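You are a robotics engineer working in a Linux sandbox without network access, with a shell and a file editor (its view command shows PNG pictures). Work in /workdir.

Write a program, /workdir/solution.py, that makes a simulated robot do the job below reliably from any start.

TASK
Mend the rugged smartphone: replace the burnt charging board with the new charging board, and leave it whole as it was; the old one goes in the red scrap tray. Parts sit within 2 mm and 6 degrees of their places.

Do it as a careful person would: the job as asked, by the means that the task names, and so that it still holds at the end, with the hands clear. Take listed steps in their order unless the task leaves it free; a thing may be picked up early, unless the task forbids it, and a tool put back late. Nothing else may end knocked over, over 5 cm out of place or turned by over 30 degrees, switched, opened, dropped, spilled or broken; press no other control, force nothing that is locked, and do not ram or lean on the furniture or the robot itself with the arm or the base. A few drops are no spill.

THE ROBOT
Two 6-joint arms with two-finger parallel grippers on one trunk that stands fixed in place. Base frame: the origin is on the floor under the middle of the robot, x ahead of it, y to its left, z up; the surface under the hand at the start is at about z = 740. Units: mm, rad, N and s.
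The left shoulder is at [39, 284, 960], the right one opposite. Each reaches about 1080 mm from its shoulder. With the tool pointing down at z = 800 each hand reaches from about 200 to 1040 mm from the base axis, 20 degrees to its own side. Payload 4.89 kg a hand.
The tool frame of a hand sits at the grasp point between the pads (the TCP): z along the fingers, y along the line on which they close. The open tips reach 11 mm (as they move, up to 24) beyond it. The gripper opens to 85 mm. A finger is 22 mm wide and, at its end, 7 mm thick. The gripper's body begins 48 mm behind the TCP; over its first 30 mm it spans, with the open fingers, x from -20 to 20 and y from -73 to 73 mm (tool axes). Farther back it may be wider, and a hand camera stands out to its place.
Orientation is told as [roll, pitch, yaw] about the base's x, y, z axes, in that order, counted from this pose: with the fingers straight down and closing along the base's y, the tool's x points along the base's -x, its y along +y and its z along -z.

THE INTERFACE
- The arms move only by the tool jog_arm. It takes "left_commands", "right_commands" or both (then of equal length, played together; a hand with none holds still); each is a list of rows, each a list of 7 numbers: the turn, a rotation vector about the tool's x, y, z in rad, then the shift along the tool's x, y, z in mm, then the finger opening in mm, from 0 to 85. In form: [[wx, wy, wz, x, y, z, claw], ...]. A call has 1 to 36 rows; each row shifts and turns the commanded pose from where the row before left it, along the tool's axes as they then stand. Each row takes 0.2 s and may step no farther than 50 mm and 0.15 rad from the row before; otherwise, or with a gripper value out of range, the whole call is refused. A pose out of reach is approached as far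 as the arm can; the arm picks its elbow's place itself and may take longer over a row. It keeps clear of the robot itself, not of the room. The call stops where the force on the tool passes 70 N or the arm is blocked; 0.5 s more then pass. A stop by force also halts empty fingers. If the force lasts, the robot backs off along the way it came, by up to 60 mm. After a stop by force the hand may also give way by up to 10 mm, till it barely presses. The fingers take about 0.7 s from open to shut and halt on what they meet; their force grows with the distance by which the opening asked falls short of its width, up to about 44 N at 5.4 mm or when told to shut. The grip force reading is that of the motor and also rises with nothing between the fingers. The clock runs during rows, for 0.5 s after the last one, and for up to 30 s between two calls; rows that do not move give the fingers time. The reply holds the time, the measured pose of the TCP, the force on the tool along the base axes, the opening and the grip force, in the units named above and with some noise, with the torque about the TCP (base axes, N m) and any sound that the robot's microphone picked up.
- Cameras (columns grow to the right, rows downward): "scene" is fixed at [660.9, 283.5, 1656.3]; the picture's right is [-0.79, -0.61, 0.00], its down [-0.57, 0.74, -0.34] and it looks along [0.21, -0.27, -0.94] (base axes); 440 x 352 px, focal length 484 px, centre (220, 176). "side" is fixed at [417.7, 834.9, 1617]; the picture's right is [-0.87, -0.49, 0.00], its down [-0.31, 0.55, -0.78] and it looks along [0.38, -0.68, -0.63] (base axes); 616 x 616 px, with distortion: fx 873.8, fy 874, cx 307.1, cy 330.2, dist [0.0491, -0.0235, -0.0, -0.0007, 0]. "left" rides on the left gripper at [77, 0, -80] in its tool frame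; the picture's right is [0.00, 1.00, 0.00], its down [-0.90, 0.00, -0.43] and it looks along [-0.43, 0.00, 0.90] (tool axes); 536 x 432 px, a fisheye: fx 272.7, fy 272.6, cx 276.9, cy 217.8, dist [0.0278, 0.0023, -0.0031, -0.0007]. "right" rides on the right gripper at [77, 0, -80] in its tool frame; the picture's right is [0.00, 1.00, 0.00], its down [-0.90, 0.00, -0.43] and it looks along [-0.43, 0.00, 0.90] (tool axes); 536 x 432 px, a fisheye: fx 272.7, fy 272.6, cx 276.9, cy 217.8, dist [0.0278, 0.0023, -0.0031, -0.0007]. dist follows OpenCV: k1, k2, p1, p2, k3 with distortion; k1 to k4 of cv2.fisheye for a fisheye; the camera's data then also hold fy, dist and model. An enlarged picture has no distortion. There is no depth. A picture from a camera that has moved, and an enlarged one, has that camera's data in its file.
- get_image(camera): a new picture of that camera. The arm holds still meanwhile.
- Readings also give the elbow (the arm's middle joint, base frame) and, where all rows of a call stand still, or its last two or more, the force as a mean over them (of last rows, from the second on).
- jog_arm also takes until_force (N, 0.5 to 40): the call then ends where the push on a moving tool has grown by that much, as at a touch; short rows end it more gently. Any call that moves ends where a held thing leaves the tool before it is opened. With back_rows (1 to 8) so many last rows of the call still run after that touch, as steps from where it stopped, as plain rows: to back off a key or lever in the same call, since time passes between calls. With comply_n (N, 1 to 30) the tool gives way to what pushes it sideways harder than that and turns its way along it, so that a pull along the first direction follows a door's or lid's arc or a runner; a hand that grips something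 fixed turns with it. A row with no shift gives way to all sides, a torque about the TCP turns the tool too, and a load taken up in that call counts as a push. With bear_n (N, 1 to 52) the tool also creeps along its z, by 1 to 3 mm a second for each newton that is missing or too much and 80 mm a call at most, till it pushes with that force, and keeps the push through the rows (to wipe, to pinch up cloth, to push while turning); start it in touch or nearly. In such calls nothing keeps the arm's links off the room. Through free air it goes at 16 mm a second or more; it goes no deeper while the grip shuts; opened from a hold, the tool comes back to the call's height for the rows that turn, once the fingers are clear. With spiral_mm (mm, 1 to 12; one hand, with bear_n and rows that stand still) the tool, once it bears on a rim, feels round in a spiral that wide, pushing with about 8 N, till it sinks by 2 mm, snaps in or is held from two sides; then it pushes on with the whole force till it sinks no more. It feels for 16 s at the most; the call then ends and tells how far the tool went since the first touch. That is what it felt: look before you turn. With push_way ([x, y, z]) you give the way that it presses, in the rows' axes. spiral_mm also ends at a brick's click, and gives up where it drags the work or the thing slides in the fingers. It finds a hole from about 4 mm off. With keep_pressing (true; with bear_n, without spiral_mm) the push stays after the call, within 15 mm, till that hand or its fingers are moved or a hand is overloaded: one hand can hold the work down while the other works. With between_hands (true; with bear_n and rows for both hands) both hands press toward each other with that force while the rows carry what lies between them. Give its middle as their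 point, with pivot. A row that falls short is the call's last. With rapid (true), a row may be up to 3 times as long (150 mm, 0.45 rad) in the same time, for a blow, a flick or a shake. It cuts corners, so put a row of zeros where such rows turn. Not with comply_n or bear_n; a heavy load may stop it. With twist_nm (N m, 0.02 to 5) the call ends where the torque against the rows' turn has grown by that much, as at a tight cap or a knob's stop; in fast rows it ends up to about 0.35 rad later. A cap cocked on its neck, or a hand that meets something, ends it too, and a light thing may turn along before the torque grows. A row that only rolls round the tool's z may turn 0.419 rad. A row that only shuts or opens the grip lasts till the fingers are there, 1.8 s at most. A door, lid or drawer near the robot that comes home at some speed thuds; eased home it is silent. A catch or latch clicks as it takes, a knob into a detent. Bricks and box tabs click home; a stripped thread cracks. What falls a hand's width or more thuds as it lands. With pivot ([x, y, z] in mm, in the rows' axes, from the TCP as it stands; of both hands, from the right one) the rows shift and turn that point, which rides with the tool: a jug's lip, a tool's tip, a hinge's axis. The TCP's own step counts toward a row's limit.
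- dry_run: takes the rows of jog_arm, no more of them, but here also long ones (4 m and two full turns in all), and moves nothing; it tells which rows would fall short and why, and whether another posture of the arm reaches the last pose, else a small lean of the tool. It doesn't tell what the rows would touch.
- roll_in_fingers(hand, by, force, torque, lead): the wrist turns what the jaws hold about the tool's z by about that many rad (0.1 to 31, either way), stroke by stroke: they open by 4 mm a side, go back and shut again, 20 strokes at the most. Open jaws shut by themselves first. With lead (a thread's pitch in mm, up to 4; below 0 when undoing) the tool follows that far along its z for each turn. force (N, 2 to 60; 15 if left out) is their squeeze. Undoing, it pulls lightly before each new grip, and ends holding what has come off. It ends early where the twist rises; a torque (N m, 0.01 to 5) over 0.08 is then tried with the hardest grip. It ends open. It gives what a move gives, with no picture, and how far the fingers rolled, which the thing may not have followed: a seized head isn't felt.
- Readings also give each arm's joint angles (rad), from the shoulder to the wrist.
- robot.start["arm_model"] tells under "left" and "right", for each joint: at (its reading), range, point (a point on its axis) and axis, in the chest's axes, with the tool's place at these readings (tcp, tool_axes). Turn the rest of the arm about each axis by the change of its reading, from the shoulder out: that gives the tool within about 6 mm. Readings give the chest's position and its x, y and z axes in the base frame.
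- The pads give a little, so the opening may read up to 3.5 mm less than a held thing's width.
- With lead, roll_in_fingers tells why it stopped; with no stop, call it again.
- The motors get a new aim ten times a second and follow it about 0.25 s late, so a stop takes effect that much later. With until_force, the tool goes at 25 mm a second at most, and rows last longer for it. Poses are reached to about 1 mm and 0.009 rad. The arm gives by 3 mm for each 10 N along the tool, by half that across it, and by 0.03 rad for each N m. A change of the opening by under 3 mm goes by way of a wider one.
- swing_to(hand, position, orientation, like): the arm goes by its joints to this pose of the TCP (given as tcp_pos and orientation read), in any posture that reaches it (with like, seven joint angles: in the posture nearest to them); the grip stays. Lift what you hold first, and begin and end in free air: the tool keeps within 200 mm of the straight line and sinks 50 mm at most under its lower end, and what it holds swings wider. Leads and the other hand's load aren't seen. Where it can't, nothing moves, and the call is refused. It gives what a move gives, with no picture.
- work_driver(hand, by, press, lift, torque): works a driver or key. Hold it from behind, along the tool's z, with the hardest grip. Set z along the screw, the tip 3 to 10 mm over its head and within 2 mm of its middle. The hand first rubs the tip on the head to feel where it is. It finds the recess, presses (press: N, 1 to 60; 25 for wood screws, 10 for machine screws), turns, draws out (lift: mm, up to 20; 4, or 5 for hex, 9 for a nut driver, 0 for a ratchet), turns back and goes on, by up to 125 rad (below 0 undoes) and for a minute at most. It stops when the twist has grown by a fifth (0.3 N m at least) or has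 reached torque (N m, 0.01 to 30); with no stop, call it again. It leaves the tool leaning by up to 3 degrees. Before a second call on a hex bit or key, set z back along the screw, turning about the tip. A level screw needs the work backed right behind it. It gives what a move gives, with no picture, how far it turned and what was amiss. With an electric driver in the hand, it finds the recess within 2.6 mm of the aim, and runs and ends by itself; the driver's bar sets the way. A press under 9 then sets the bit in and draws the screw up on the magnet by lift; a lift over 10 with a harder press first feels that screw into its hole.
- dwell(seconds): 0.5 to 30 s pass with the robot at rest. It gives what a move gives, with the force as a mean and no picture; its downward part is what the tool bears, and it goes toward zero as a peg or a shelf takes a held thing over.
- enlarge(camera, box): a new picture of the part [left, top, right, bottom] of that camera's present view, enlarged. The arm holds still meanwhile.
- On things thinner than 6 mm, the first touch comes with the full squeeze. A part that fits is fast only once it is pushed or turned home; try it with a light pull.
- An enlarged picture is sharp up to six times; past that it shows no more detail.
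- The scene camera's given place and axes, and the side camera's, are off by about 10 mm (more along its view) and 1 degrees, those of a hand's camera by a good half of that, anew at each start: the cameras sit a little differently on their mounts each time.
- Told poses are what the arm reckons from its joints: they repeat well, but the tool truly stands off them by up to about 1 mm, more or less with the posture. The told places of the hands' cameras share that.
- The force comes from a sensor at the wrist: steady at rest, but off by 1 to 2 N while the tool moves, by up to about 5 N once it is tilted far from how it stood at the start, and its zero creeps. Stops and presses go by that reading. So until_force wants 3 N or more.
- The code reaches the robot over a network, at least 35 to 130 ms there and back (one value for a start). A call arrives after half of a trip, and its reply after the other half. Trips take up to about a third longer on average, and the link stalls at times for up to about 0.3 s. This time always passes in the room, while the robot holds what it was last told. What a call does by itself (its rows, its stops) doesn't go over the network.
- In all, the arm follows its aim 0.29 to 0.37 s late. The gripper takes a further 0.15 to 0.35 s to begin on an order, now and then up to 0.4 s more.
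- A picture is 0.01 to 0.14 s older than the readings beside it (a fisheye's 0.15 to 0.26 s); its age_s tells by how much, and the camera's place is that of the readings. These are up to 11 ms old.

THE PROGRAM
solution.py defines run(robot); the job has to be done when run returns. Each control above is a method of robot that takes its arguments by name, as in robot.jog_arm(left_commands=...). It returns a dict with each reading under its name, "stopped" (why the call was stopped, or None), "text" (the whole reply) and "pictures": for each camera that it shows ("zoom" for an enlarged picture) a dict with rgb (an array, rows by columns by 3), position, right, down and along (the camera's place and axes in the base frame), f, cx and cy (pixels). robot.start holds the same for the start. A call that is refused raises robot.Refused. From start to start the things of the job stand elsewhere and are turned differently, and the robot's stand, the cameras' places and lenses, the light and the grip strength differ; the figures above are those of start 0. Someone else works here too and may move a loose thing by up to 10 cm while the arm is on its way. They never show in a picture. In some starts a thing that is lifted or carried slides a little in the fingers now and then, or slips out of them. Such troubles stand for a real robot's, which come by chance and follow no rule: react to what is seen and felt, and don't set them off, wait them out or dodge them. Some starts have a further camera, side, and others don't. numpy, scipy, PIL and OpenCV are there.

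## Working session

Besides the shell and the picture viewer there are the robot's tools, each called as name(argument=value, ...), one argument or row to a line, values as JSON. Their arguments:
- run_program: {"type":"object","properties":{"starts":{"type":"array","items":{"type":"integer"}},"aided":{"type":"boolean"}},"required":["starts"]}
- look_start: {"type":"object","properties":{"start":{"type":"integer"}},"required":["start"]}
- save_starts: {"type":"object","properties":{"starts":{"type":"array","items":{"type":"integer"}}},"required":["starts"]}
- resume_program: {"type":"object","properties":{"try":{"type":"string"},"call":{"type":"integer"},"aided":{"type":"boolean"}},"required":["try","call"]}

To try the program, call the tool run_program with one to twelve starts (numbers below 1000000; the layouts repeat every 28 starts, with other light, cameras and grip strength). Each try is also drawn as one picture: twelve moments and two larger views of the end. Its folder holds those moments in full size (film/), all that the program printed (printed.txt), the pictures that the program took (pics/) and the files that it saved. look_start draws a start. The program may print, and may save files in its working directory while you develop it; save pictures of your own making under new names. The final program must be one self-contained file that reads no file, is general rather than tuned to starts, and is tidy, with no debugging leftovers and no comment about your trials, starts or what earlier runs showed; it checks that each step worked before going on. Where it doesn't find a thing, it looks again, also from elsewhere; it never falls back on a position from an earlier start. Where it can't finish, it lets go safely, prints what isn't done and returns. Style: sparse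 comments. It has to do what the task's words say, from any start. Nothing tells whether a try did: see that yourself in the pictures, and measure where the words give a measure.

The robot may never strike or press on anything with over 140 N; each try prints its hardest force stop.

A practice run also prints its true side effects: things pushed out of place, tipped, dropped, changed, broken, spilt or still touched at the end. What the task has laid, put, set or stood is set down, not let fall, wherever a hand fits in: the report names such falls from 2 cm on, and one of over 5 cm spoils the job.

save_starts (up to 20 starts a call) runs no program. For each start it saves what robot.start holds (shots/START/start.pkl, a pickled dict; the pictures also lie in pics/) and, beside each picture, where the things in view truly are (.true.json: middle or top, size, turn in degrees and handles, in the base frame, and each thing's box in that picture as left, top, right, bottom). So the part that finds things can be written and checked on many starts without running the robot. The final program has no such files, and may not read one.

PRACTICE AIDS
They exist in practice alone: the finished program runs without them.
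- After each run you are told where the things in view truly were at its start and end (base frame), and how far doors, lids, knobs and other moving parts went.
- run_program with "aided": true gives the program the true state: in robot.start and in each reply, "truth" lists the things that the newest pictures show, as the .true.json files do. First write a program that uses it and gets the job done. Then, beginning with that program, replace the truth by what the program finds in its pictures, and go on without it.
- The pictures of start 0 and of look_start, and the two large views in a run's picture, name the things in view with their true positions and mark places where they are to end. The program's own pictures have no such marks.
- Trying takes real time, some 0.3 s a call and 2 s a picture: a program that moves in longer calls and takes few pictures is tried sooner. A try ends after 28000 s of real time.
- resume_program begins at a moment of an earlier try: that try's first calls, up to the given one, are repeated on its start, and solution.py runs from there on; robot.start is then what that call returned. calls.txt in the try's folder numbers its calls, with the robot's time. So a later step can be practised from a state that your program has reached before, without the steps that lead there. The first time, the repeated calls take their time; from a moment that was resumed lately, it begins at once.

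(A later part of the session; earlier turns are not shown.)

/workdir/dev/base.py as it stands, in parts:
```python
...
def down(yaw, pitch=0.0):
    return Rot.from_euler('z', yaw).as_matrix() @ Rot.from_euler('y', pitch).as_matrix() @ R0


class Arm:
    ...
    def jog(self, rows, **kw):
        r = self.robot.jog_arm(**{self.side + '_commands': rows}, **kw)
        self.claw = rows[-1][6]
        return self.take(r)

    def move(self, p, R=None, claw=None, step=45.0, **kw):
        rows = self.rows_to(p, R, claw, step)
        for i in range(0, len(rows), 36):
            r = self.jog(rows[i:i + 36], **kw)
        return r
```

View /workdir/runs/003_start0/pics/001_zoom.png

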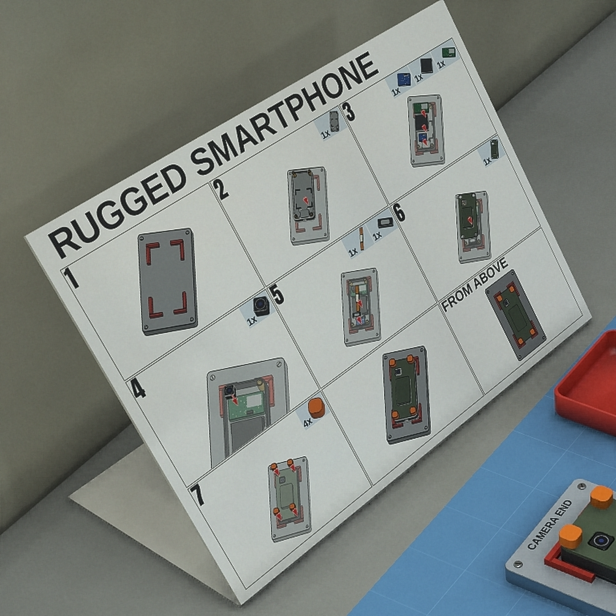

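View /workdir/runs/003_start0/pics/002_zoom.png

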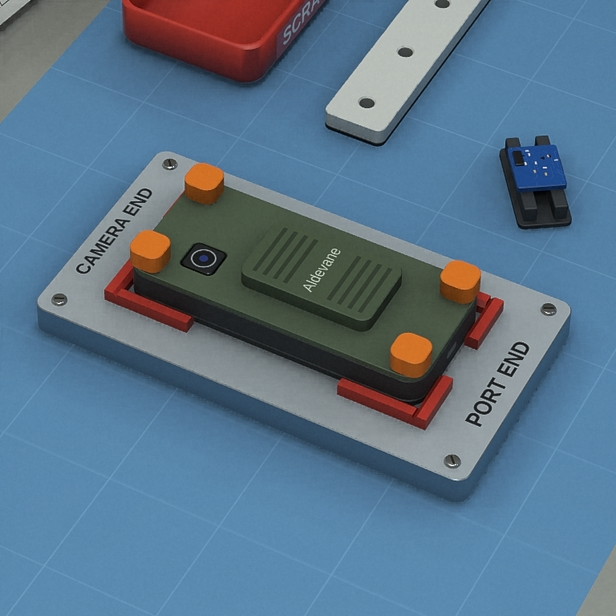

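View /workdir/runs/003_start0/pics/004_left.png

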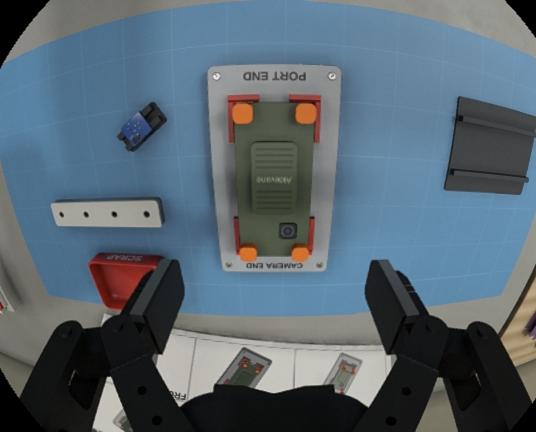

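View /workdir/runs/003_start0/pics/005_zoom.png

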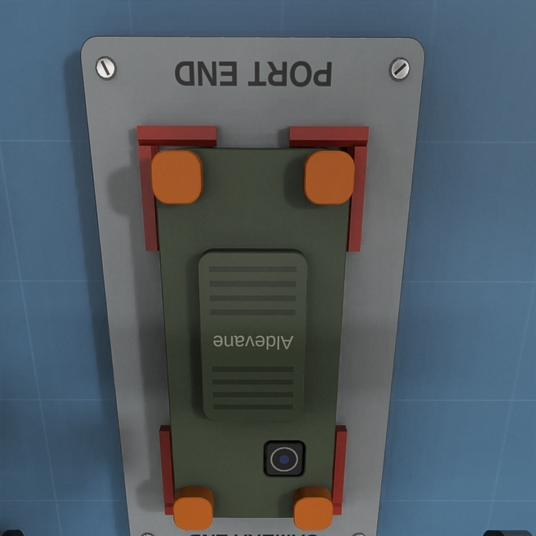

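View /workdir/runs/003_start0/pics/007_left.png

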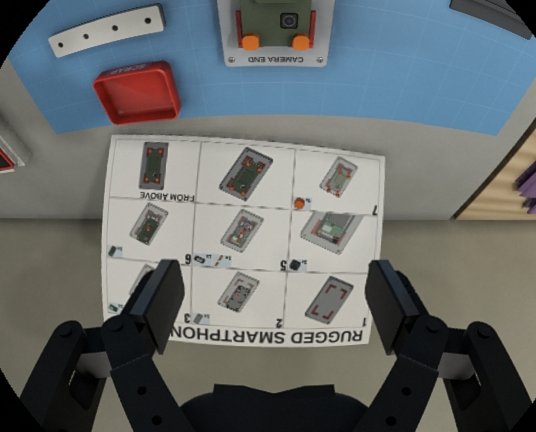

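View /workdir/runs/003_start0/film.png

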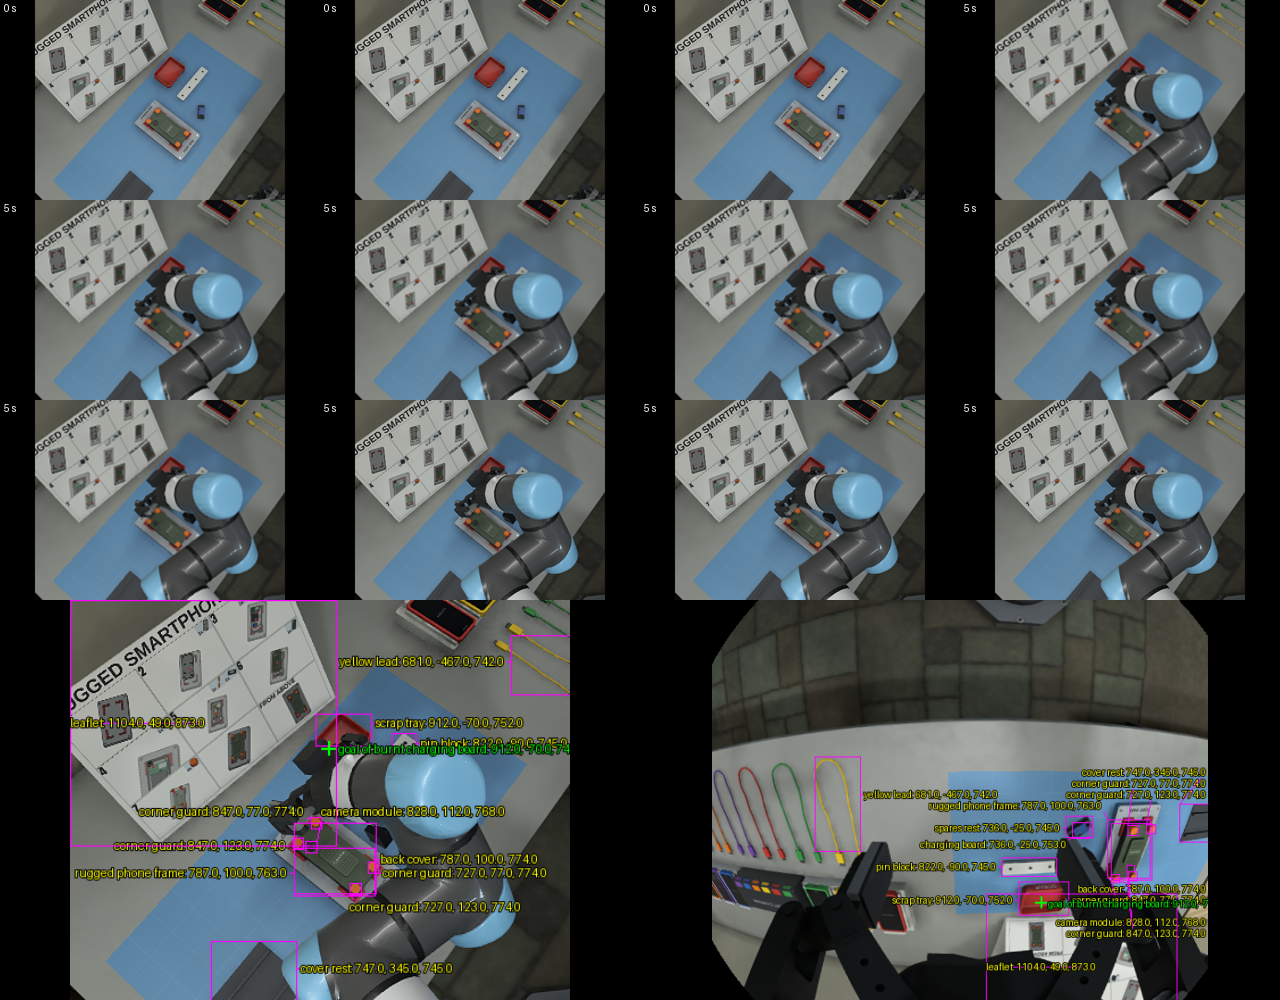

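```bash
cd /workdir; cat > dev/e1.py <<'E'

def run(robot):
    L, Rr = Arm(robot, 'left'), Arm(robot, 'right')
    r = L.move([850, 100, 1000], down(0, -0.6))
    r = L.move([900, 60, 1050], down(0, -0.85))
    r = robot.get_image(camera='left')
    cam = r['pictures']['left']
    for y in range(3):
        for x in range(3):
            pass
    for b in ([100, 60, 430, 330],):
        robot.enlarge(camera='left', box=b)
    for b in ([180, 150, 250, 225], [190, 170, 240, 220], [140, 240, 215, 320], [205, 195, 285, 275], [85, 285, 155, 365], [115, 185, 185, 265], [110, 330, 180, 420]):
        robot.enlarge(camera='side', box=b)
E
cat dev/base.py dev/e1.py > solution.py
```

```text
(no output)
```

run_program(
  starts=[0],
  aided=true,
)

```text
start 0: the program ran to its end; ended at 5 s after 11 calls; force stops 0; side effects: none; picture: runs/004_start0/film.png
truly, at the start (base frame, mm): charging board middle [736.0, -25.0, 753.0], turned -55.0 degrees; back cover middle [787.0, 100.0, 774.0], turned -90.0 degrees; rugged phone frame middle [787.0, 100.0, 763.0], turned -90.0 degrees; camera module middle [828.0, 112.0, 768.0], turned -90.0 degrees; corner guard middle [847.0, 123.0, 774.0], turned -90.0 degrees; corner guard middle [847.0, 77.0, 774.0], turned -90.0 degrees; corner guard middle [727.0, 123.0, 774.0], turned -90.0 degrees; corner guard middle [727.0, 77.0, 774.0], turned -90.0 degrees; red scrap tray top [912.0, -70.0, 744.0], turned -90.0 degrees; spares rest middle [736.0, -25.0, 745.0], turned -55.0 degrees; yellow lead middle [681.0, -467.0, 742.0]; pin block middle [822.0, -90.0, 745.0], turned -90.0 degrees; cover rest middle [747.0, 345.0, 745.0], turned -90.0 degrees; yellow small plug middle [799.0, -444.0, 744.0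], turned -90.0 degrees; yellow wide plug middle [799.0, -492.0, 744.0], turned -90.0 degrees
truly, at the end (base frame, mm): charging board middle [736.0, -25.0, 753.0], turned -55.0 degrees; back cover middle [787.0, 100.0, 774.0], turned -90.0 degrees; rugged phone frame middle [787.0, 100.0, 763.0], turned -90.0 degrees; main board middle [826.0, 100.0, 761.0], turned -90.0 degrees; camera module middle [828.0, 112.0, 768.0], turned -90.0 degrees; corner guard middle [847.0, 123.0, 774.0], turned -90.0 degrees; corner guard middle [847.0, 77.0, 774.0], turned -90.0 degrees; corner guard middle [727.0, 123.0, 774.0], turned -90.0 degrees; corner guard middle [727.0, 77.0, 774.0], turned -90.0 degrees; red scrap tray top [912.0, -70.0, 744.0], turned -90.0 degrees; leaflet middle [1104.0, 49.0, 873.0], turned -98.0 degrees; scrap tray middle [912.0, -70.0, 752.0], turned -90.0 degrees; pin block middle [822.0, -90.0, 745.0], turned -90.0 degrees; spares rest middle [736.0, -25.0, 745.0], turned -55.0 degrees; yellow lead middle [681.0, -467.0, 742.0]; yellow small plug middle [799.0, -444.0, 744.0], turned -90.0 degrees
```

```bash
cd /workdir; ls runs/004_start0/pics; cat > dev/mont.py <<'E'
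import sys, cv2, numpy as np
out=sys.argv[1]; cols=int(sys.argv[2]); size=int(sys.argv[3])
ims=[]
for f in sys.argv[4:]:
    im=cv2.imread(f)
    s=size/max(im.shape[:2])
    im=cv2.resize(im,None,fx=s,fy=s,interpolation=cv2.INTER_AREA if s<1 else cv2.INTER_CUBIC)
    c=np.zeros((size,size,3),np.uint8); c[:im.shape[0],:im.shape[1]]=im[:size,:size]
    cv2.putText(c,f.split('/')[-1][:-4],(4,14),0,0.5,(0,255,255),1)
    ims.append(c)
while len(ims)%cols: ims.append(np.zeros((size,size,3),np.uint8))
cv2.imwrite(out,np.vstack([np.hstack(ims[i:i+cols]) for i in range(0,len(ims),cols)]))
E
python3 dev/mont.py pics/m1.png 3 536 runs/004_start0/pics/003_left.png runs/004_start0/pics/0*_zoom.png
```

```text
000_left.json
000_left.png
000_right.json
000_right.png
000_scene.json
000_scene.png
000_side.json
000_side.png
003_left.json
003_left.png
004_zoom.json
004_zoom.png
005_zoom.json
005_zoom.png
006_zoom.json
006_zoom.png
007_zoom.json
007_zoom.png
008_zoom.json
008_zoom.png
009_zoom.json
009_zoom.png
010_zoom.json
010_zoom.png
011_zoom.json
011_zoom.png
```

View /workdir/pics/m1.png

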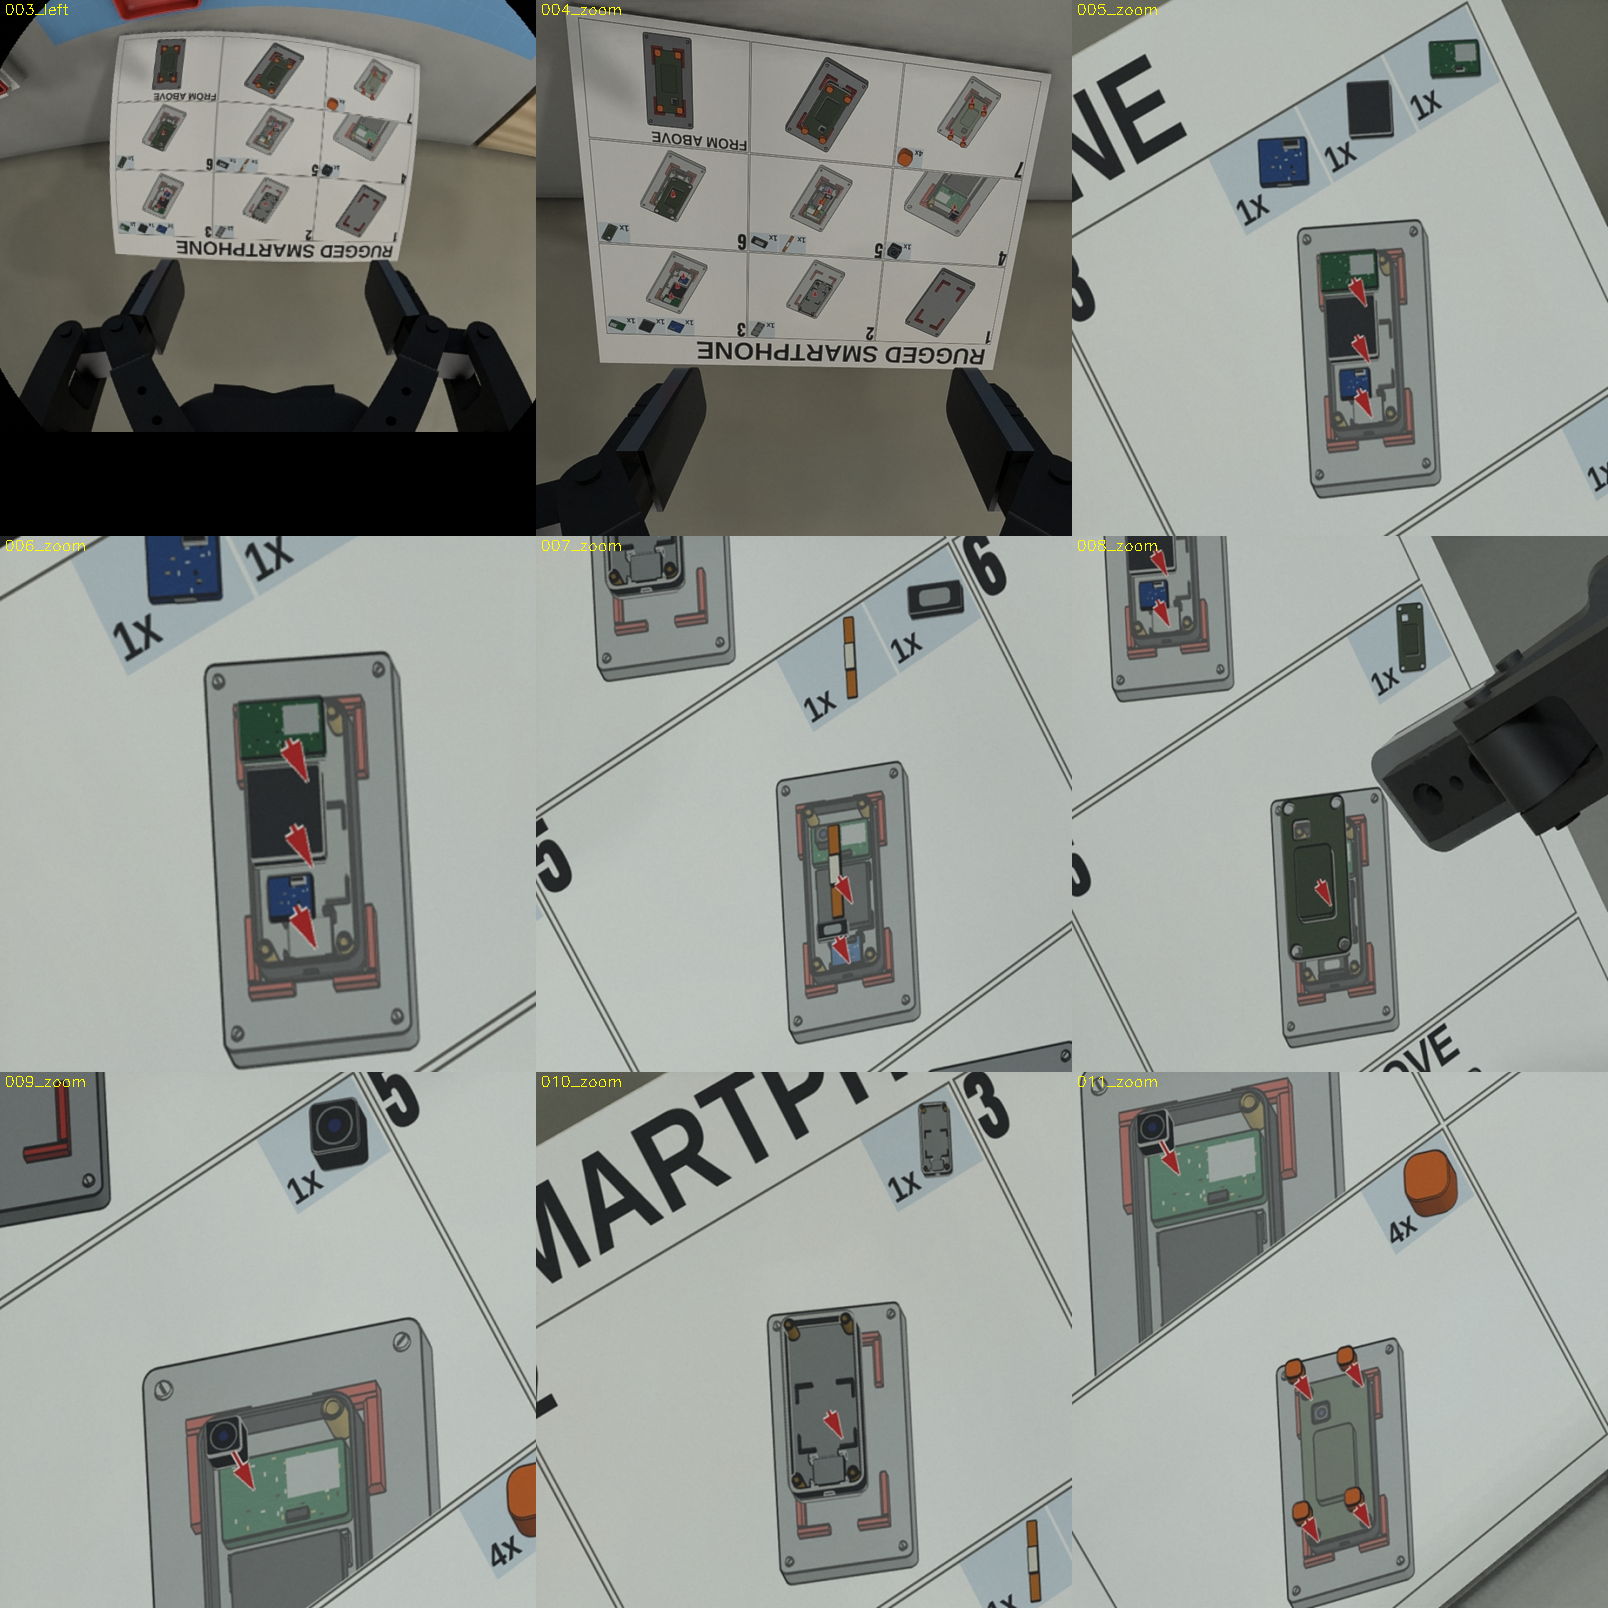

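```bash
cd /workdir; cat >> dev/base.py <<'E'

    def grip(self, claw, n=1):
        return self.jog([[0, 0, 0, 0, 0, 0, float(claw)]] * n)

    def say(self, tag):
        r, s = self.last, self.side
        extra = [l for l in r['text'].split('\n') if not l.startswith(('left', 'right', 'chest', 'time_s'))]
        print(f"{tag}: t={r['time_s']} p={r[s+'_tcp_pos']} o={r[s+'_orientation']} F={r[s+'_force']} M={r[s+'_moment']} open={r[s+'_opening']} gf={r[s+'_gripper_force']} stop={r['stopped']} {extra}")


def zoom(robot, arm, point, size=60):
    R = arm.R
    c = arm.p + R @ np.array([77, 0, -80.0])
    ax = np.array([R @ [0, 1, 0], R @ [-0.903, 0, -0.43], R @ [-0.43, 0, 0.903]])
    v = ax @ (np.asarray(point, float) - c)
    th = math.atan2(math.hypot(v[0], v[1]), v[2])
    k = 272.7 * th * (1 + 0.0278 * th * th) / max(1e-9, math.hypot(v[0], v[1]))
    u, w = 276.9 + k * v[0], 217.8 + k * v[1]
    h = 272.7 * size / np.linalg.norm(v) / 2
    return robot.enlarge(camera=arm.side, box=[int(max(0, u - h)), int(max(0, w - h)), int(min(536, u + h)), int(min(432, w + h))])


def truth(r, *names):
    for t in r.get('truth', []):
        if not names or t['name'] in names:
            print('   T', {k: v for k, v in t.items() if k != 'box'})
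E
cat > dev/e1.py <<'E'

def run(robot):
    L = Arm(robot, 'left')
    L.move([650, 230, 800], down(0))
    for c in (85, 60, 45, 30, 15, 0):
        L.grip(c, 4)
        L.move([650, 230, 770])
        L.move([650, 230, 745], step=1.5, until_force=4)
        L.say(f'touch {c}')
        L.grip(c, 3); L.say('  rest')
        L.move([650, 230, 780])
    robot.get_image(camera='left')
    L.move([727, 123, 840], down(0), claw=26)
    L.move([727, 123, 797]); L.say('over')
    r = robot.get_image(camera='left')
    truth(r)
    zoom(robot, L, [727, 123, 778], 70)
    L.grip(0); L.say('grip')
    zoom(robot, L, [727, 123, 778], 70)
    for i in range(12):
        L.jog([[0, 0, 0, 0, 0, -1.5, 0]] + [[0] * 7] * 2); L.say('pull')
    r = zoom(robot, L, L.p - [0, 0, 20], 70)
    truth(r, 'corner guard')
    L.move(L.p + [0, 0, 30])
    r = zoom(robot, L, [727, 123, 772], 50)
    r = robot.enlarge(camera='side', box=[330, 380, 430, 480])
E
cat dev/base.py dev/e1.py > solution.py
```

```text
(no output)
```

run_program(
  starts=[0],
  aided=true,
)

```text
start 0: the program ran to its end; ended at 74 s after 54 calls; force stops 0; side effects: mend guard is still touched; picture: runs/005_start0/film.png
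truly, at the start (base frame, mm): charging board middle [736.0, -25.0, 753.0], turned -55.0 degrees; back cover middle [787.0, 100.0, 774.0], turned -90.0 degrees; rugged phone frame middle [787.0, 100.0, 763.0], turned -90.0 degrees; camera module middle [828.0, 112.0, 768.0], turned -90.0 degrees; corner guard middle [847.0, 123.0, 774.0], turned -90.0 degrees; corner guard middle [847.0, 77.0, 774.0], turned -90.0 degrees; corner guard middle [727.0, 123.0, 774.0], turned -90.0 degrees; corner guard middle [727.0, 77.0, 774.0], turned -90.0 degrees; red scrap tray top [912.0, -70.0, 744.0], turned -90.0 degrees; spares rest middle [736.0, -25.0, 745.0], turned -55.0 degrees; yellow lead middle [681.0, -467.0, 742.0]; pin block middle [822.0, -90.0, 745.0], turned -90.0 degrees; cover rest middle [747.0, 345.0, 745.0], turned -90.0 degrees; yellow small plug middle [799.0, -444.0, 744.0], turned -90.0 degrees; yellow wide plug middle [799.0, -492.0, 744.0], turned -90.0 degrees
truly, at the end (base frame, mm): charging board middle [736.0, -25.0, 753.0], turned -55.0 degrees; back cover middle [787.0, 100.0, 774.0], turned -90.0 degrees; rugged phone frame middle [787.0, 100.0, 763.0], turned -90.0 degrees; camera module middle [828.0, 112.0, 768.0], turned -90.0 degrees; corner guard middle [847.0, 123.0, 774.0], turned -90.0 degrees; corner guard middle [847.0, 77.0, 774.0], turned -90.0 degrees; corner guard middle [727.0, 123.0, 822.0], turned -90.0 degrees; corner guard middle [727.0, 77.0, 774.0], turned -90.0 degrees; red scrap tray top [912.0, -70.0, 744.0], turned -90.0 degrees; spares rest middle [736.0, -25.0, 745.0], turned -55.0 degrees; cover rest middle [747.0, 345.0, 745.0], turned -90.0 degrees; pin block middle [822.0, -90.0, 745.0], turned -90.0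 degrees; scrap tray middle [912.0, -70.0, 752.0], turned -90.0 degrees; leaflet middle [1104.0, 49.0, 873.0], turned -98.0 degrees; yellow lead middle [681.0, -467.0, 742.0]; yellow small plug middle [799.0, -444.0, 744.0], turned -90.0 degrees
492.0, 744.0], [781.0, -444.0, 744.0], [601.0, -449.0, 742.0], [604.0, -486.0, 742.0]], 'top_z': 744.0}
   T {'name': 'yellow small plug', 'centre': [799.0, -444.0, 744.0], 'size': [13.0, 8.0, 38.0], 'yaw': -90.0, 'tilt': 90, 'foot_top_z': [740.0, 748.0]}
grip: t=54.5 p=[726.7, 123.0, 797.5] o=[0.0, 0.0, 0.0] F=[0.2, -0.5, 0.3] M=[-0.06, 0.01, 0.01] open=14.7 gf=44.5 stop=None []
pull: t=56.0 p=[726.7, 123.0, 797.5] o=[0.0, 0.0, 0.0] F=[0.3, 0.0, -2.7] M=[-0.03, 0.01, 0.02] open=14.7 gf=43.9 stop=None []
pull: t=57.5 p=[726.7, 122.9, 800.7] o=[0.0, 0.0, 0.0] F=[0.1, 0.0, -0.3] M=[0.0, 0.01, 0.01] open=14.7 gf=44.0 stop=None ['heard: pop']
pull: t=58.9 p=[726.9, 122.9, 801.8] o=[0.0, 0.0, 0.0] F=[0.2, -0.1, -0.3] M=[0.02, 0.06, 0.01] open=14.7 gf=43.7 stop=None []
pull: t=60.4 p=[726.9, 122.9, 803.8] o=[0.0, 0.0, 0.0] F=[0.5, 0.3, -0.4] M=[-0.05, 0.07, 0.0] open=14.7 gf=43.6 stop=None []
pull: t=61.8 p=[726.7, 122.9, 804.5] o=[0.0, 0.0, 0.0] F=[0.5, 0.2, -0.5] M=[-0.03, 0.06, 0.0] open=14.7 gf=43.8 stop=None []
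pull: t=63.2 p=[726.6, 122.9, 806.5] o=[0.0, 0.0, 0.0] F=[0.2, 0.5, -0.6] M=[-0.1, 0.03, 0.0] open=14.7 gf=43.9 stop=None []
pull: t=64.7 p=[726.7, 122.8, 807.6] o=[0.0, 0.0, 0.0] F=[-0.4, 0.3, -0.8] M=[-0.07, -0.05, -0.02] open=14.7 gf=43.6 stop=None []
pull: t=66.1 p=[726.7, 122.9, 809.8] o=[0.0, 0.0, 0.0] F=[0.2, 0.5, -0.4] M=[-0.07, 0.04, -0.03] open=14.7 gf=43.9 stop=None []
pull: t=67.7 p=[726.8, 123.0, 810.6] o=[0.0, 0.0, 0.0] F=[0.0, 0.0, -0.4] M=[0.01, 0.01, -0.03] open=14.7 gf=43.9 stop=None []
pull: t=69.2 p=[726.6, 123.0, 812.7] o=[0.0, 0.0, 0.0] F=[0.5, 0.3, -0.3] M=[-0.05, 0.06, -0.02] open=14.7 gf=43.8 stop=None []
pull: t=70.6 p=[726.6, 122.9, 813.8] o=[0.0, 0.0, 0.0] F=[0.4, 0.2, -0.6] M=[-0.02, 0.07, 0.0] open=14.7 gf=43.7 stop=None []
pull: t=72.0 p=[726.7, 122.8, 815.7] o=[0.0, 0.0, 0.0] F=[0.1, 0.1, -0.4] M=[-0.02, 0.02, -0.01] open=14.7 gf=44.0 stop=None []
   T {'name': 'corner guard', 'centre': [847.0, 123.0, 774.0], 'size': [15.0, 15.0, 15.0], 'yaw': -90.0, 'tilt': 0, 'foot_top_z': [766.0, 781.0]}
   T {'name': 'corner guard', 'centre': [847.0, 77.0, 774.0], 'size': [15.0, 15.0, 15.0], 'yaw': -90.0, 'tilt': 0, 'foot_top_z': [766.0, 781.0]}
   T {'name': 'corner guard', 'centre': [727.0, 123.0, 792.0], 'size': [15.0, 15.0, 15.0], 'yaw': -90.0, 'tilt': 0, 'foot_top_z': [785.0, 800.0]}
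   T {'name': 'corner guard', 'centre': [727.0, 77.0, 774.0], 'size': [15.0, 15.0, 15.0], 'yaw': -90.0, 'tilt': 0, 'foot_top_z': [766.0, 781.0]}
```

```bash
cd /workdir; grep -v '   T' runs/005_start0/printed.txt | head -14; ls runs/005_start0/pics/*.png;  python3 dev/mont.py pics/m1.png 3 536 $(ls runs/005_start0/pics/*.png | grep -v 000_ | tail -6)
```

```text
touch 85: t=8.7 p=[650.4, 230.1, 751.1] o=[0.0, 0.0, 0.0] F=[0.2, 0.5, 0.8] M=[-0.08, 0.04, -0.01] open=85.3 gf=0.0 stop=stopped in row 15 (left hand): the force on the tool changed by as much as was asked; the commanded pose now lies on the row's line, as far along as the tool got ["stopped in row 15 (left hand): the force on the tool changed by as much as was asked; the commanded pose now lies on the row's line, as far along as the tool got"]
  rest: t=10.1 p=[650.4, 230.1, 751.1] o=[0.0, 0.0, 0.0] F=[-0.1, 0.6, 0.7] M=[-0.1, 0.0, -0.01] open=85.3 gf=0.0 stop=None []
touch 60: t=16.8 p=[649.8, 230.1, 759.0] o=[0.0, 0.0, 0.0] F=[0.2, 0.4, 0.9] M=[-0.07, 0.03, -0.01] open=60.5 gf=0.1 stop=stopped in row 10 (left hand): the force on the tool changed by as much as was asked; the commanded pose now lies on the row's line, as far along as the tool got ["stopped in row 10 (left hand): the force on the tool changed by as much as was asked; the commanded pose now lies on the row's line, as far along as the tool got"]
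  rest: t=18.2 p=[649.8, 230.1, 759.0] o=[0.0, 0.0, 0.0] F=[0.3, 0.3, 0.7] M=[-0.04, 0.07, 0.0] open=60.5 gf=0.0 stop=None []
touch 45: t=24.8 p=[650.5, 229.4, 761.9] o=[0.0, 0.0, 0.0] F=[0.6, 0.1, 0.7] M=[-0.03, 0.07, 0.02] open=45.1 gf=0.1 stop=stopped in row 8 (left hand): the force on the tool changed by as much as was asked; the commanded pose now lies on the row's line, as far along as the tool got ["stopped in row 8 (left hand): the force on the tool changed by as much as was asked; the commanded pose now lies on the row's line, as far along as the tool got"]
  rest: t=26.2 p=[650.5, 229.4, 761.9] o=[0.0, 0.0, 0.0] F=[0.0, 0.4, 0.4] M=[-0.07, 0.0, 0.02] open=45.1 gf=0.0 stop=None []
touch 30: t=32.4 p=[650.3, 230.6, 763.6] o=[0.0, 0.0, 0.0] F=[0.4, 0.2, 0.5] M=[-0.04, 0.06, 0.0] open=30.4 gf=0.1 stop=stopped in row 7 (left hand): the force on the tool changed by as much as was asked; the commanded pose now lies on the row's line, as far along as the tool got ["stopped in row 7 (left hand): the force on the tool changed by as much as was asked; the commanded pose now lies on the row's line, as far along as the tool got"]
  rest: t=33.8 p=[650.3, 230.6, 763.6] o=[0.0, 0.0, 0.0] F=[0.2, 0.2, 0.4] M=[-0.04, 0.04, -0.02] open=30.4 gf=0.1 stop=None []
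touch 15: t=39.8 p=[650.4, 229.7, 764.5] o=[0.0, 0.0, 0.0] F=[0.0, 0.0, 1.1] M=[-0.01, -0.02, -0.03] open=15.1 gf=0.1 stop=stopped in row 6 (left hand): the force on the tool changed by as much as was asked; the commanded pose now lies on the row's line, as far along as the tool got ["stopped in row 6 (left hand): the force on the tool changed by as much as was asked; the commanded pose now lies on the row's line, as far along as the tool got"]
  rest: t=41.2 p=[650.4, 229.7, 764.5] o=[0.0, 0.0, 0.0] F=[-0.1, 0.3, 0.3] M=[-0.05, -0.02, -0.03] open=15.1 gf=0.1 stop=None []
touch 0: t=47.4 p=[650.0, 230.0, 764.2] o=[0.0, 0.0, 0.0] F=[0.3, -0.1, 1.2] M=[0.01, 0.04, -0.01] open=0.0 gf=32.0 stop=stopped in row 7 (left hand): the force on the tool changed by as much as was asked; the commanded pose now lies on the row's line, as far along as the tool got ["stopped in row 7 (left hand): the force on the tool changed by as much as was asked; the commanded pose now lies on the row's line, as far along as the tool got"]
  rest: t=48.8 p=[649.9, 230.0, 764.2] o=[0.0, 0.0, 0.0] F=[0.3, 0.0, 1.1] M=[0.0, 0.05, -0.01] open=0.0 gf=31.6 stop=None []
over: t=52.7 p=[726.9, 123.3, 797.8] o=[0.0, 0.0, 0.0] F=[0.1, 0.3, 0.0] M=[-0.06, 0.0, 0.01] open=26.0 gf=0.0 stop=None []
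grip: t=54.5 p=[726.7, 123.0, 797.5] o=[0.0, 0.0, 0.0] F=[0.2, -0.5, 0.3] M=[-0.06, 0.01, 0.01] open=14.7 gf=44.5 stop=None []
runs/005_start0/pics/000_left.png
runs/005_start0/pics/000_right.png
runs/005_start0/pics/000_scene.png
runs/005_start0/pics/000_side.png
runs/005_start0/pics/040_left.png
runs/005_start0/pics/044_left.png
runs/005_start0/pics/045_zoom.png
runs/005_start0/pics/047_zoom.png
runs/005_start0/pics/063_zoom.png
runs/005_start0/pics/065_zoom.png
runs/005_start0/pics/066_zoom.png
```

View /workdir/pics/m1.png

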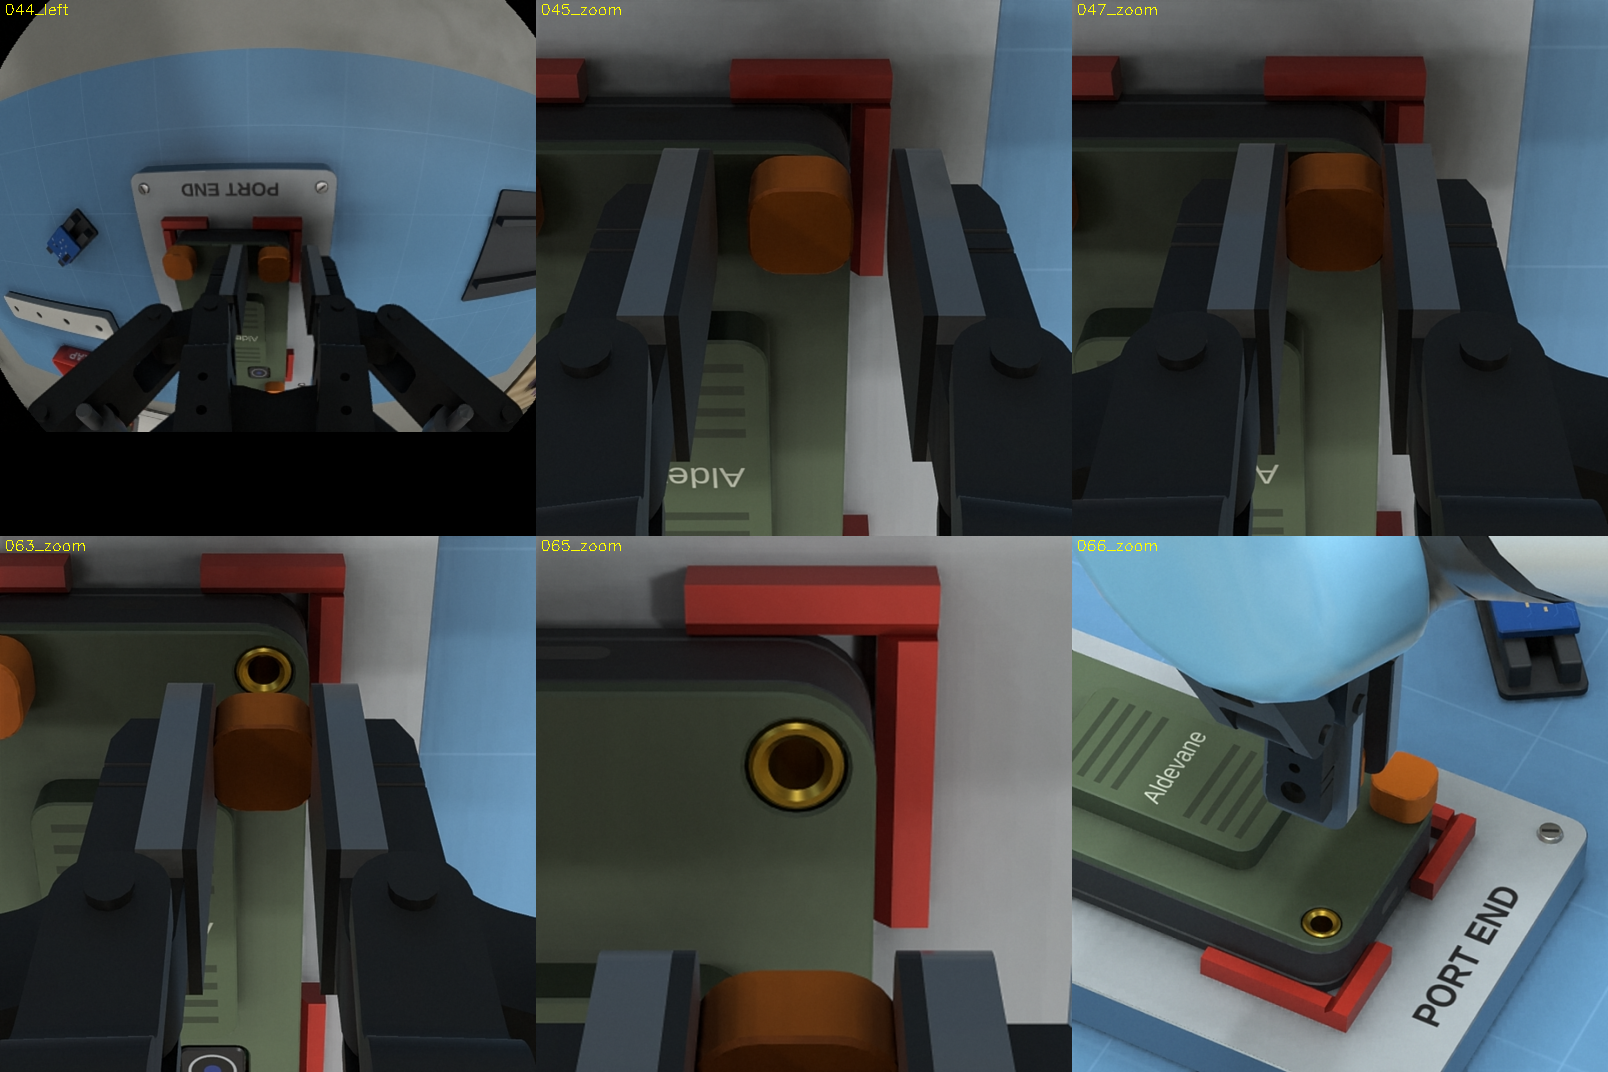

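```bash
cd /workdir; cat > dev/kin.py <<'E'
import pickle, math, sys
sys.path.insert(0,'/workdir/dev')
from base import *
s=pickle.load(open('/workdir/shots/0/start.pkl','rb'))
class Reach:
    def __init__(self, start, side):
        m = start['arm_model'][side]
        P, A = np.array(m['point']), np.array(m['axis'])
        self.base = P[0] + np.array(start['chest position'])
        n = A[1]
        flat = lambda v: v - n * (v @ n)
        self.upper, self.fore = np.linalg.norm(flat(P[3] - P[1])), np.linalg.norm(flat(P[4] - P[3]))
        z = np.array(m['tool_axes'])[2]
        wrist = P[6] + z * ((P[5] - P[6]) @ z)
        self.tool = np.linalg.norm(np.array(m['tcp']) - wrist)
        self.link = np.linalg.norm(wrist - P[5])
        self.offset = (wrist - P[0]) @ n
    def bend(self, p, R):
        w = p - self.tool * R[:, 2] - self.base
        a = math.atan2(w[1], w[0]) - math.asin(self.offset / math.hypot(w[0], w[1]))
        n = np.array([-math.sin(a), math.cos(a), 0])
        a5 = np.cross(R[:, 2], n); a5 /= np.linalg.norm(a5)
        d = np.linalg.norm(w - self.offset * n - self.link * a5)
        c = (d * d - self.upper ** 2 - self.fore ** 2) / (2 * self.upper * self.fore)
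        return d, (math.acos(c) if c < 1 else 0)
if __name__=='__main__':
    K={k:Reach(s,k) for k in('left','right')}
    for k,v in K.items(): print(vars(v), v.bend(np.array(s[k+'_tcp_pos']),down(0)))
    def need(k,p):
        for t in range(0,60):
            if K[k].bend(np.array(p,float),down(0,-math.radians(t)))[0]<807: return t
        return 99
    for ph in [(787,100),(837,100),(837,150),(837,50),(787,50),(787,150),(887,200),(737,100),(837,200),(787,0)]:
        x,y=ph
        pts={'gfar-':(x+60,y-23,797),'gfar+':(x+60,y+23,797),'board':(x-50,y,785),'pin0':(x+35,y-130,775),'pin3':(x+35,y-250,775),'tray':(x+125,y-170,770),'cover':(x-40,y+245,780)}
        print(ph,{n:(need('left',p),need('right',p)) for n,p in pts.items()})
E
python3 dev/kin.py
```

```text
{'base': array([ 60.1, 419.9, 960.2]), 'upper': np.float64(425.0014319355133), 'fore': np.float64(392.01194937743077), 'tool': np.float64(242.02587021591123), 'link': np.float64(99.92145160771578), 'offset': np.float64(-134.024173108228)} (np.float64(511.88513941582016), 1.7894330362263735)
{'base': array([  60.1, -420.1,  960.2]), 'upper': np.float64(425.03527011032367), 'fore': np.float64(391.99737243902223), 'tool': np.float64(242.05086670036468), 'link': np.float64(99.97817771879481), 'offset': np.float64(134.0079857984776)} (np.float64(530.2124605914545), 1.7311087999311063)
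(787, 100) {'gfar-': (0, 5), 'gfar+': (0, 13), 'board': (0, 0), 'pin0': (0, 0), 'pin3': (12, 0), 'tray': (21, 2), 'cover': (0, 99)}
(837, 100) {'gfar-': (0, 18), 'gfar+': (0, 27), 'board': (0, 0), 'pin0': (4, 0), 'pin3': (26, 0), 'tray': (40, 14), 'cover': (0, 99)}
(837, 150) {'gfar-': (0, 28), 'gfar+': (0, 45), 'board': (0, 3), 'pin0': (0, 3), 'pin3': (15, 0), 'tray': (27, 21), 'cover': (0, 99)}
(837, 50) {'gfar-': (3, 10), 'gfar+': (0, 17), 'board': (0, 0), 'pin0': (11, 0), 'pin3': (46, 0), 'tray': (99, 9), 'cover': (0, 99)}
(787, 50) {'gfar-': (0, 0), 'gfar+': (0, 5), 'board': (0, 0), 'pin0': (0, 0), 'pin3': (23, 0), 'tray': (32, 0), 'cover': (0, 32)}
(787, 150) {'gfar-': (0, 14), 'gfar+': (0, 24), 'board': (0, 0), 'pin0': (0, 0), 'pin3': (3, 0), 'tray': (12, 7), 'cover': (0, 99)}
(887, 200) {'gfar-': (2, 99), 'gfar+': (0, 99), 'board': (0, 28), 'pin0': (4, 24), 'pin3': (20, 6), 'tray': (37, 99), 'cover': (0, 99)}
(737, 100) {'gfar-': (0, 0), 'gfar+': (0, 1), 'board': (0, 0), 'pin0': (0, 0), 'pin3': (0, 0), 'tray': (7, 0), 'cover': (0, 41)}
(837, 200) {'gfar-': (0, 49), 'gfar+': (0, 99), 'board': (0, 14), 'pin0': (0, 10), 'pin3': (7, 0), 'tray': (19, 29), 'cover': (0, 99)}
(787, 0) {'gfar-': (0, 0), 'gfar+': (0, 0), 'board': (0, 0), 'pin0': (8, 0), 'pin3': (46, 0), 'tray': (99, 0), 'cover': (0, 15)}
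```

```bash
cd /workdir; cat > dev/base.py <<'E'
import math
import numpy as np
import cv2
from scipy.spatial.transform import Rotation as Rot

R0 = np.diag([-1.0, 1.0, -1.0])


def rot_of(rpy):
    return Rot.from_euler('xyz', rpy).as_matrix() @ R0


def down(yaw, pitch=0.0):
    return Rot.from_euler('z', yaw).as_matrix() @ Rot.from_euler('y', pitch).as_matrix() @ R0


class Arm:
    def __init__(self, robot, side):
        self.robot, self.side = robot, side
        self.take(robot.start)
        self.claw = min(85.0, self.opening) if robot.start[side + '_gripper_force'] < 10 else 0.0
        self.cp, self.cR = self.p.copy(), self.R.copy()

    def take(self, r):
        s = self.side
        self.last = r
        self.p = np.array(r[s + '_tcp_pos'], float)
        self.R = rot_of(r[s + '_orientation'])
        self.force = np.array(r[s + '_force'], float)
        self.opening = r[s + '_opening']
        return r

    def rows_to(self, p, R=None, claw=None, step=45.0, turn=0.14, start=None):
        p0, Ra = start if start is not None else (self.cp, self.cR)
        R = Ra if R is None else R
        claw = self.claw if claw is None else claw
        w = Rot.from_matrix(Ra.T @ R).as_rotvec()
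        d = np.asarray(p, float) - p0
        n = max(1, math.ceil(np.linalg.norm(d) / step), math.ceil(np.linalg.norm(w) / turn))
        rows, Rc = [], Ra
        for i in range(n):
            rows.append([*(w / n), *(Rc.T @ d / n), claw])
            Rc = Rc @ Rot.from_rotvec(w / n).as_matrix()
        return [[float(v) for v in r] for r in rows]

    def jog(self, rows, **kw):
        r = self.robot.jog_arm(**{self.side + '_commands': rows}, **kw)
        self.claw = rows[-1][6]
        p0 = self.cp.copy()
        for row in rows:
            self.cp = self.cp + self.cR @ row[3:6]
            self.cR = self.cR @ Rot.from_rotvec(row[:3]).as_matrix()
        self.take(r)
        if r['stopped'] or 'bear_n' in kw:
            d = self.cp - p0
            if 'until_force' in kw and np.linalg.norm(d) > 0:
                self.cp = p0 + d * ((self.p - p0) @ d) / (d @ d)
            else:
                self.cp, self.cR = self.p.copy(), self.R.copy()
        return r

    def move(self, p, R=None, claw=None, step=45.0, **kw):
        rows = self.rows_to(p, R, claw, step)
        for i in range(0, len(rows), 36):
            r = self.jog(rows[i:i + 36], **kw)
            if r['stopped']:
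                break
        return r

    def grip(self, claw, n=1):
        return self.jog([[0, 0, 0, 0, 0, 0, float(claw)]] * n)

    def say(self, tag):
        r, s = self.last, self.side
        extra = [l[:90] for l in r['text'].split('\n') if not l.startswith(('left', 'right', 'chest', 'time_s', 'stopped'))]
        print(f"{tag}: t={r['time_s']} p={r[s+'_tcp_pos']} e={np.round(self.p-self.cp,1).tolist()} F={r[s+'_force']} M={r[s+'_moment']} open={r[s+'_opening']} gf={r[s+'_gripper_force']} stop={(r['stopped'] or '')[:70]} {extra or ''}")


def zoom(robot, arm, point, size=60):
    R = arm.R
    c = arm.p + R @ np.array([77, 0, -80.0])
    ax = np.array([R @ [0, 1, 0], R @ [-0.903, 0, -0.43], R @ [-0.43, 0, 0.903]])
    v = ax @ (np.asarray(point, float) - c)
    th = math.atan2(math.hypot(v[0], v[1]), v[2])
    k = 272.7 * th * (1 + 0.0278 * th * th) / max(1e-9, math.hypot(v[0], v[1]))
    u, w = 276.9 + k * v[0], 217.8 + k * v[1]
    h = 272.7 * size / np.linalg.norm(v) / 2
    return robot.enlarge(camera=arm.side, box=[int(max(0, u - h)), int(max(0, w - h)), int(min(536, u + h)), int(min(432, w + h))])


def truth(r, *names):
    for t in r.get('truth', []):
        if not names or t['name'] in names:
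            print('   T', {k: v for k, v in t.items() if k != 'box'})
E
cat > dev/e1.py <<'E'

def run(robot):
    L = Arm(robot, 'left')
    X, Y = 737, 100
    L.move([X + 35, Y - 190, 850], down(0), claw=26); L.say('a')
    zoom(robot, L, [X + 35, Y - 190, 750], 180)
    L.move([X + 100, Y - 190, 830]); L.say('a')
    zoom(robot, L, [X + 35, Y - 190, 750], 180)
    zoom(robot, L, [X + 35, Y - 170, 750], 50)
    for d in ([0.3, 0, 0], [0, 0.3, 0], [0, 0, 0.3], [-0.3, 0, 0]):
        for i in range(6):
            L.move(L.cp + d); L.say('s')
    L.grip(26, 5); L.say('rest')
    L.move([X - 60, Y + 23, 830]); L.say('a')
    L.move([X - 60, Y + 23, 797.5]); L.say('a')
    L.grip(0); L.say('grip')
    L.move(L.cp + [0, 0, 10], step=2); L.say('pull')
    L.move(L.cp + [0, 0, 30])
    L.move([X + 35, Y - 130, 830]); L.say('a')
    L.move([X + 35, Y - 130, 785]); L.say('a')
    zoom(robot, L, L.p - [0, 0, 25], 50)
    L.move([X + 35, Y - 130, 770], step=1, until_force=4); L.say('in')
    r = zoom(robot, L, L.p - [0, 0, 25], 50)
    truth(r, 'corner guard')
    L.grip(26); L.say('open')
    r = zoom(robot, L, L.p - [0, 0, 25], 50)
    truth(r, 'corner guard')
E
cat dev/base.py dev/e1.py > solution.py
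```

```text
(no output)
```

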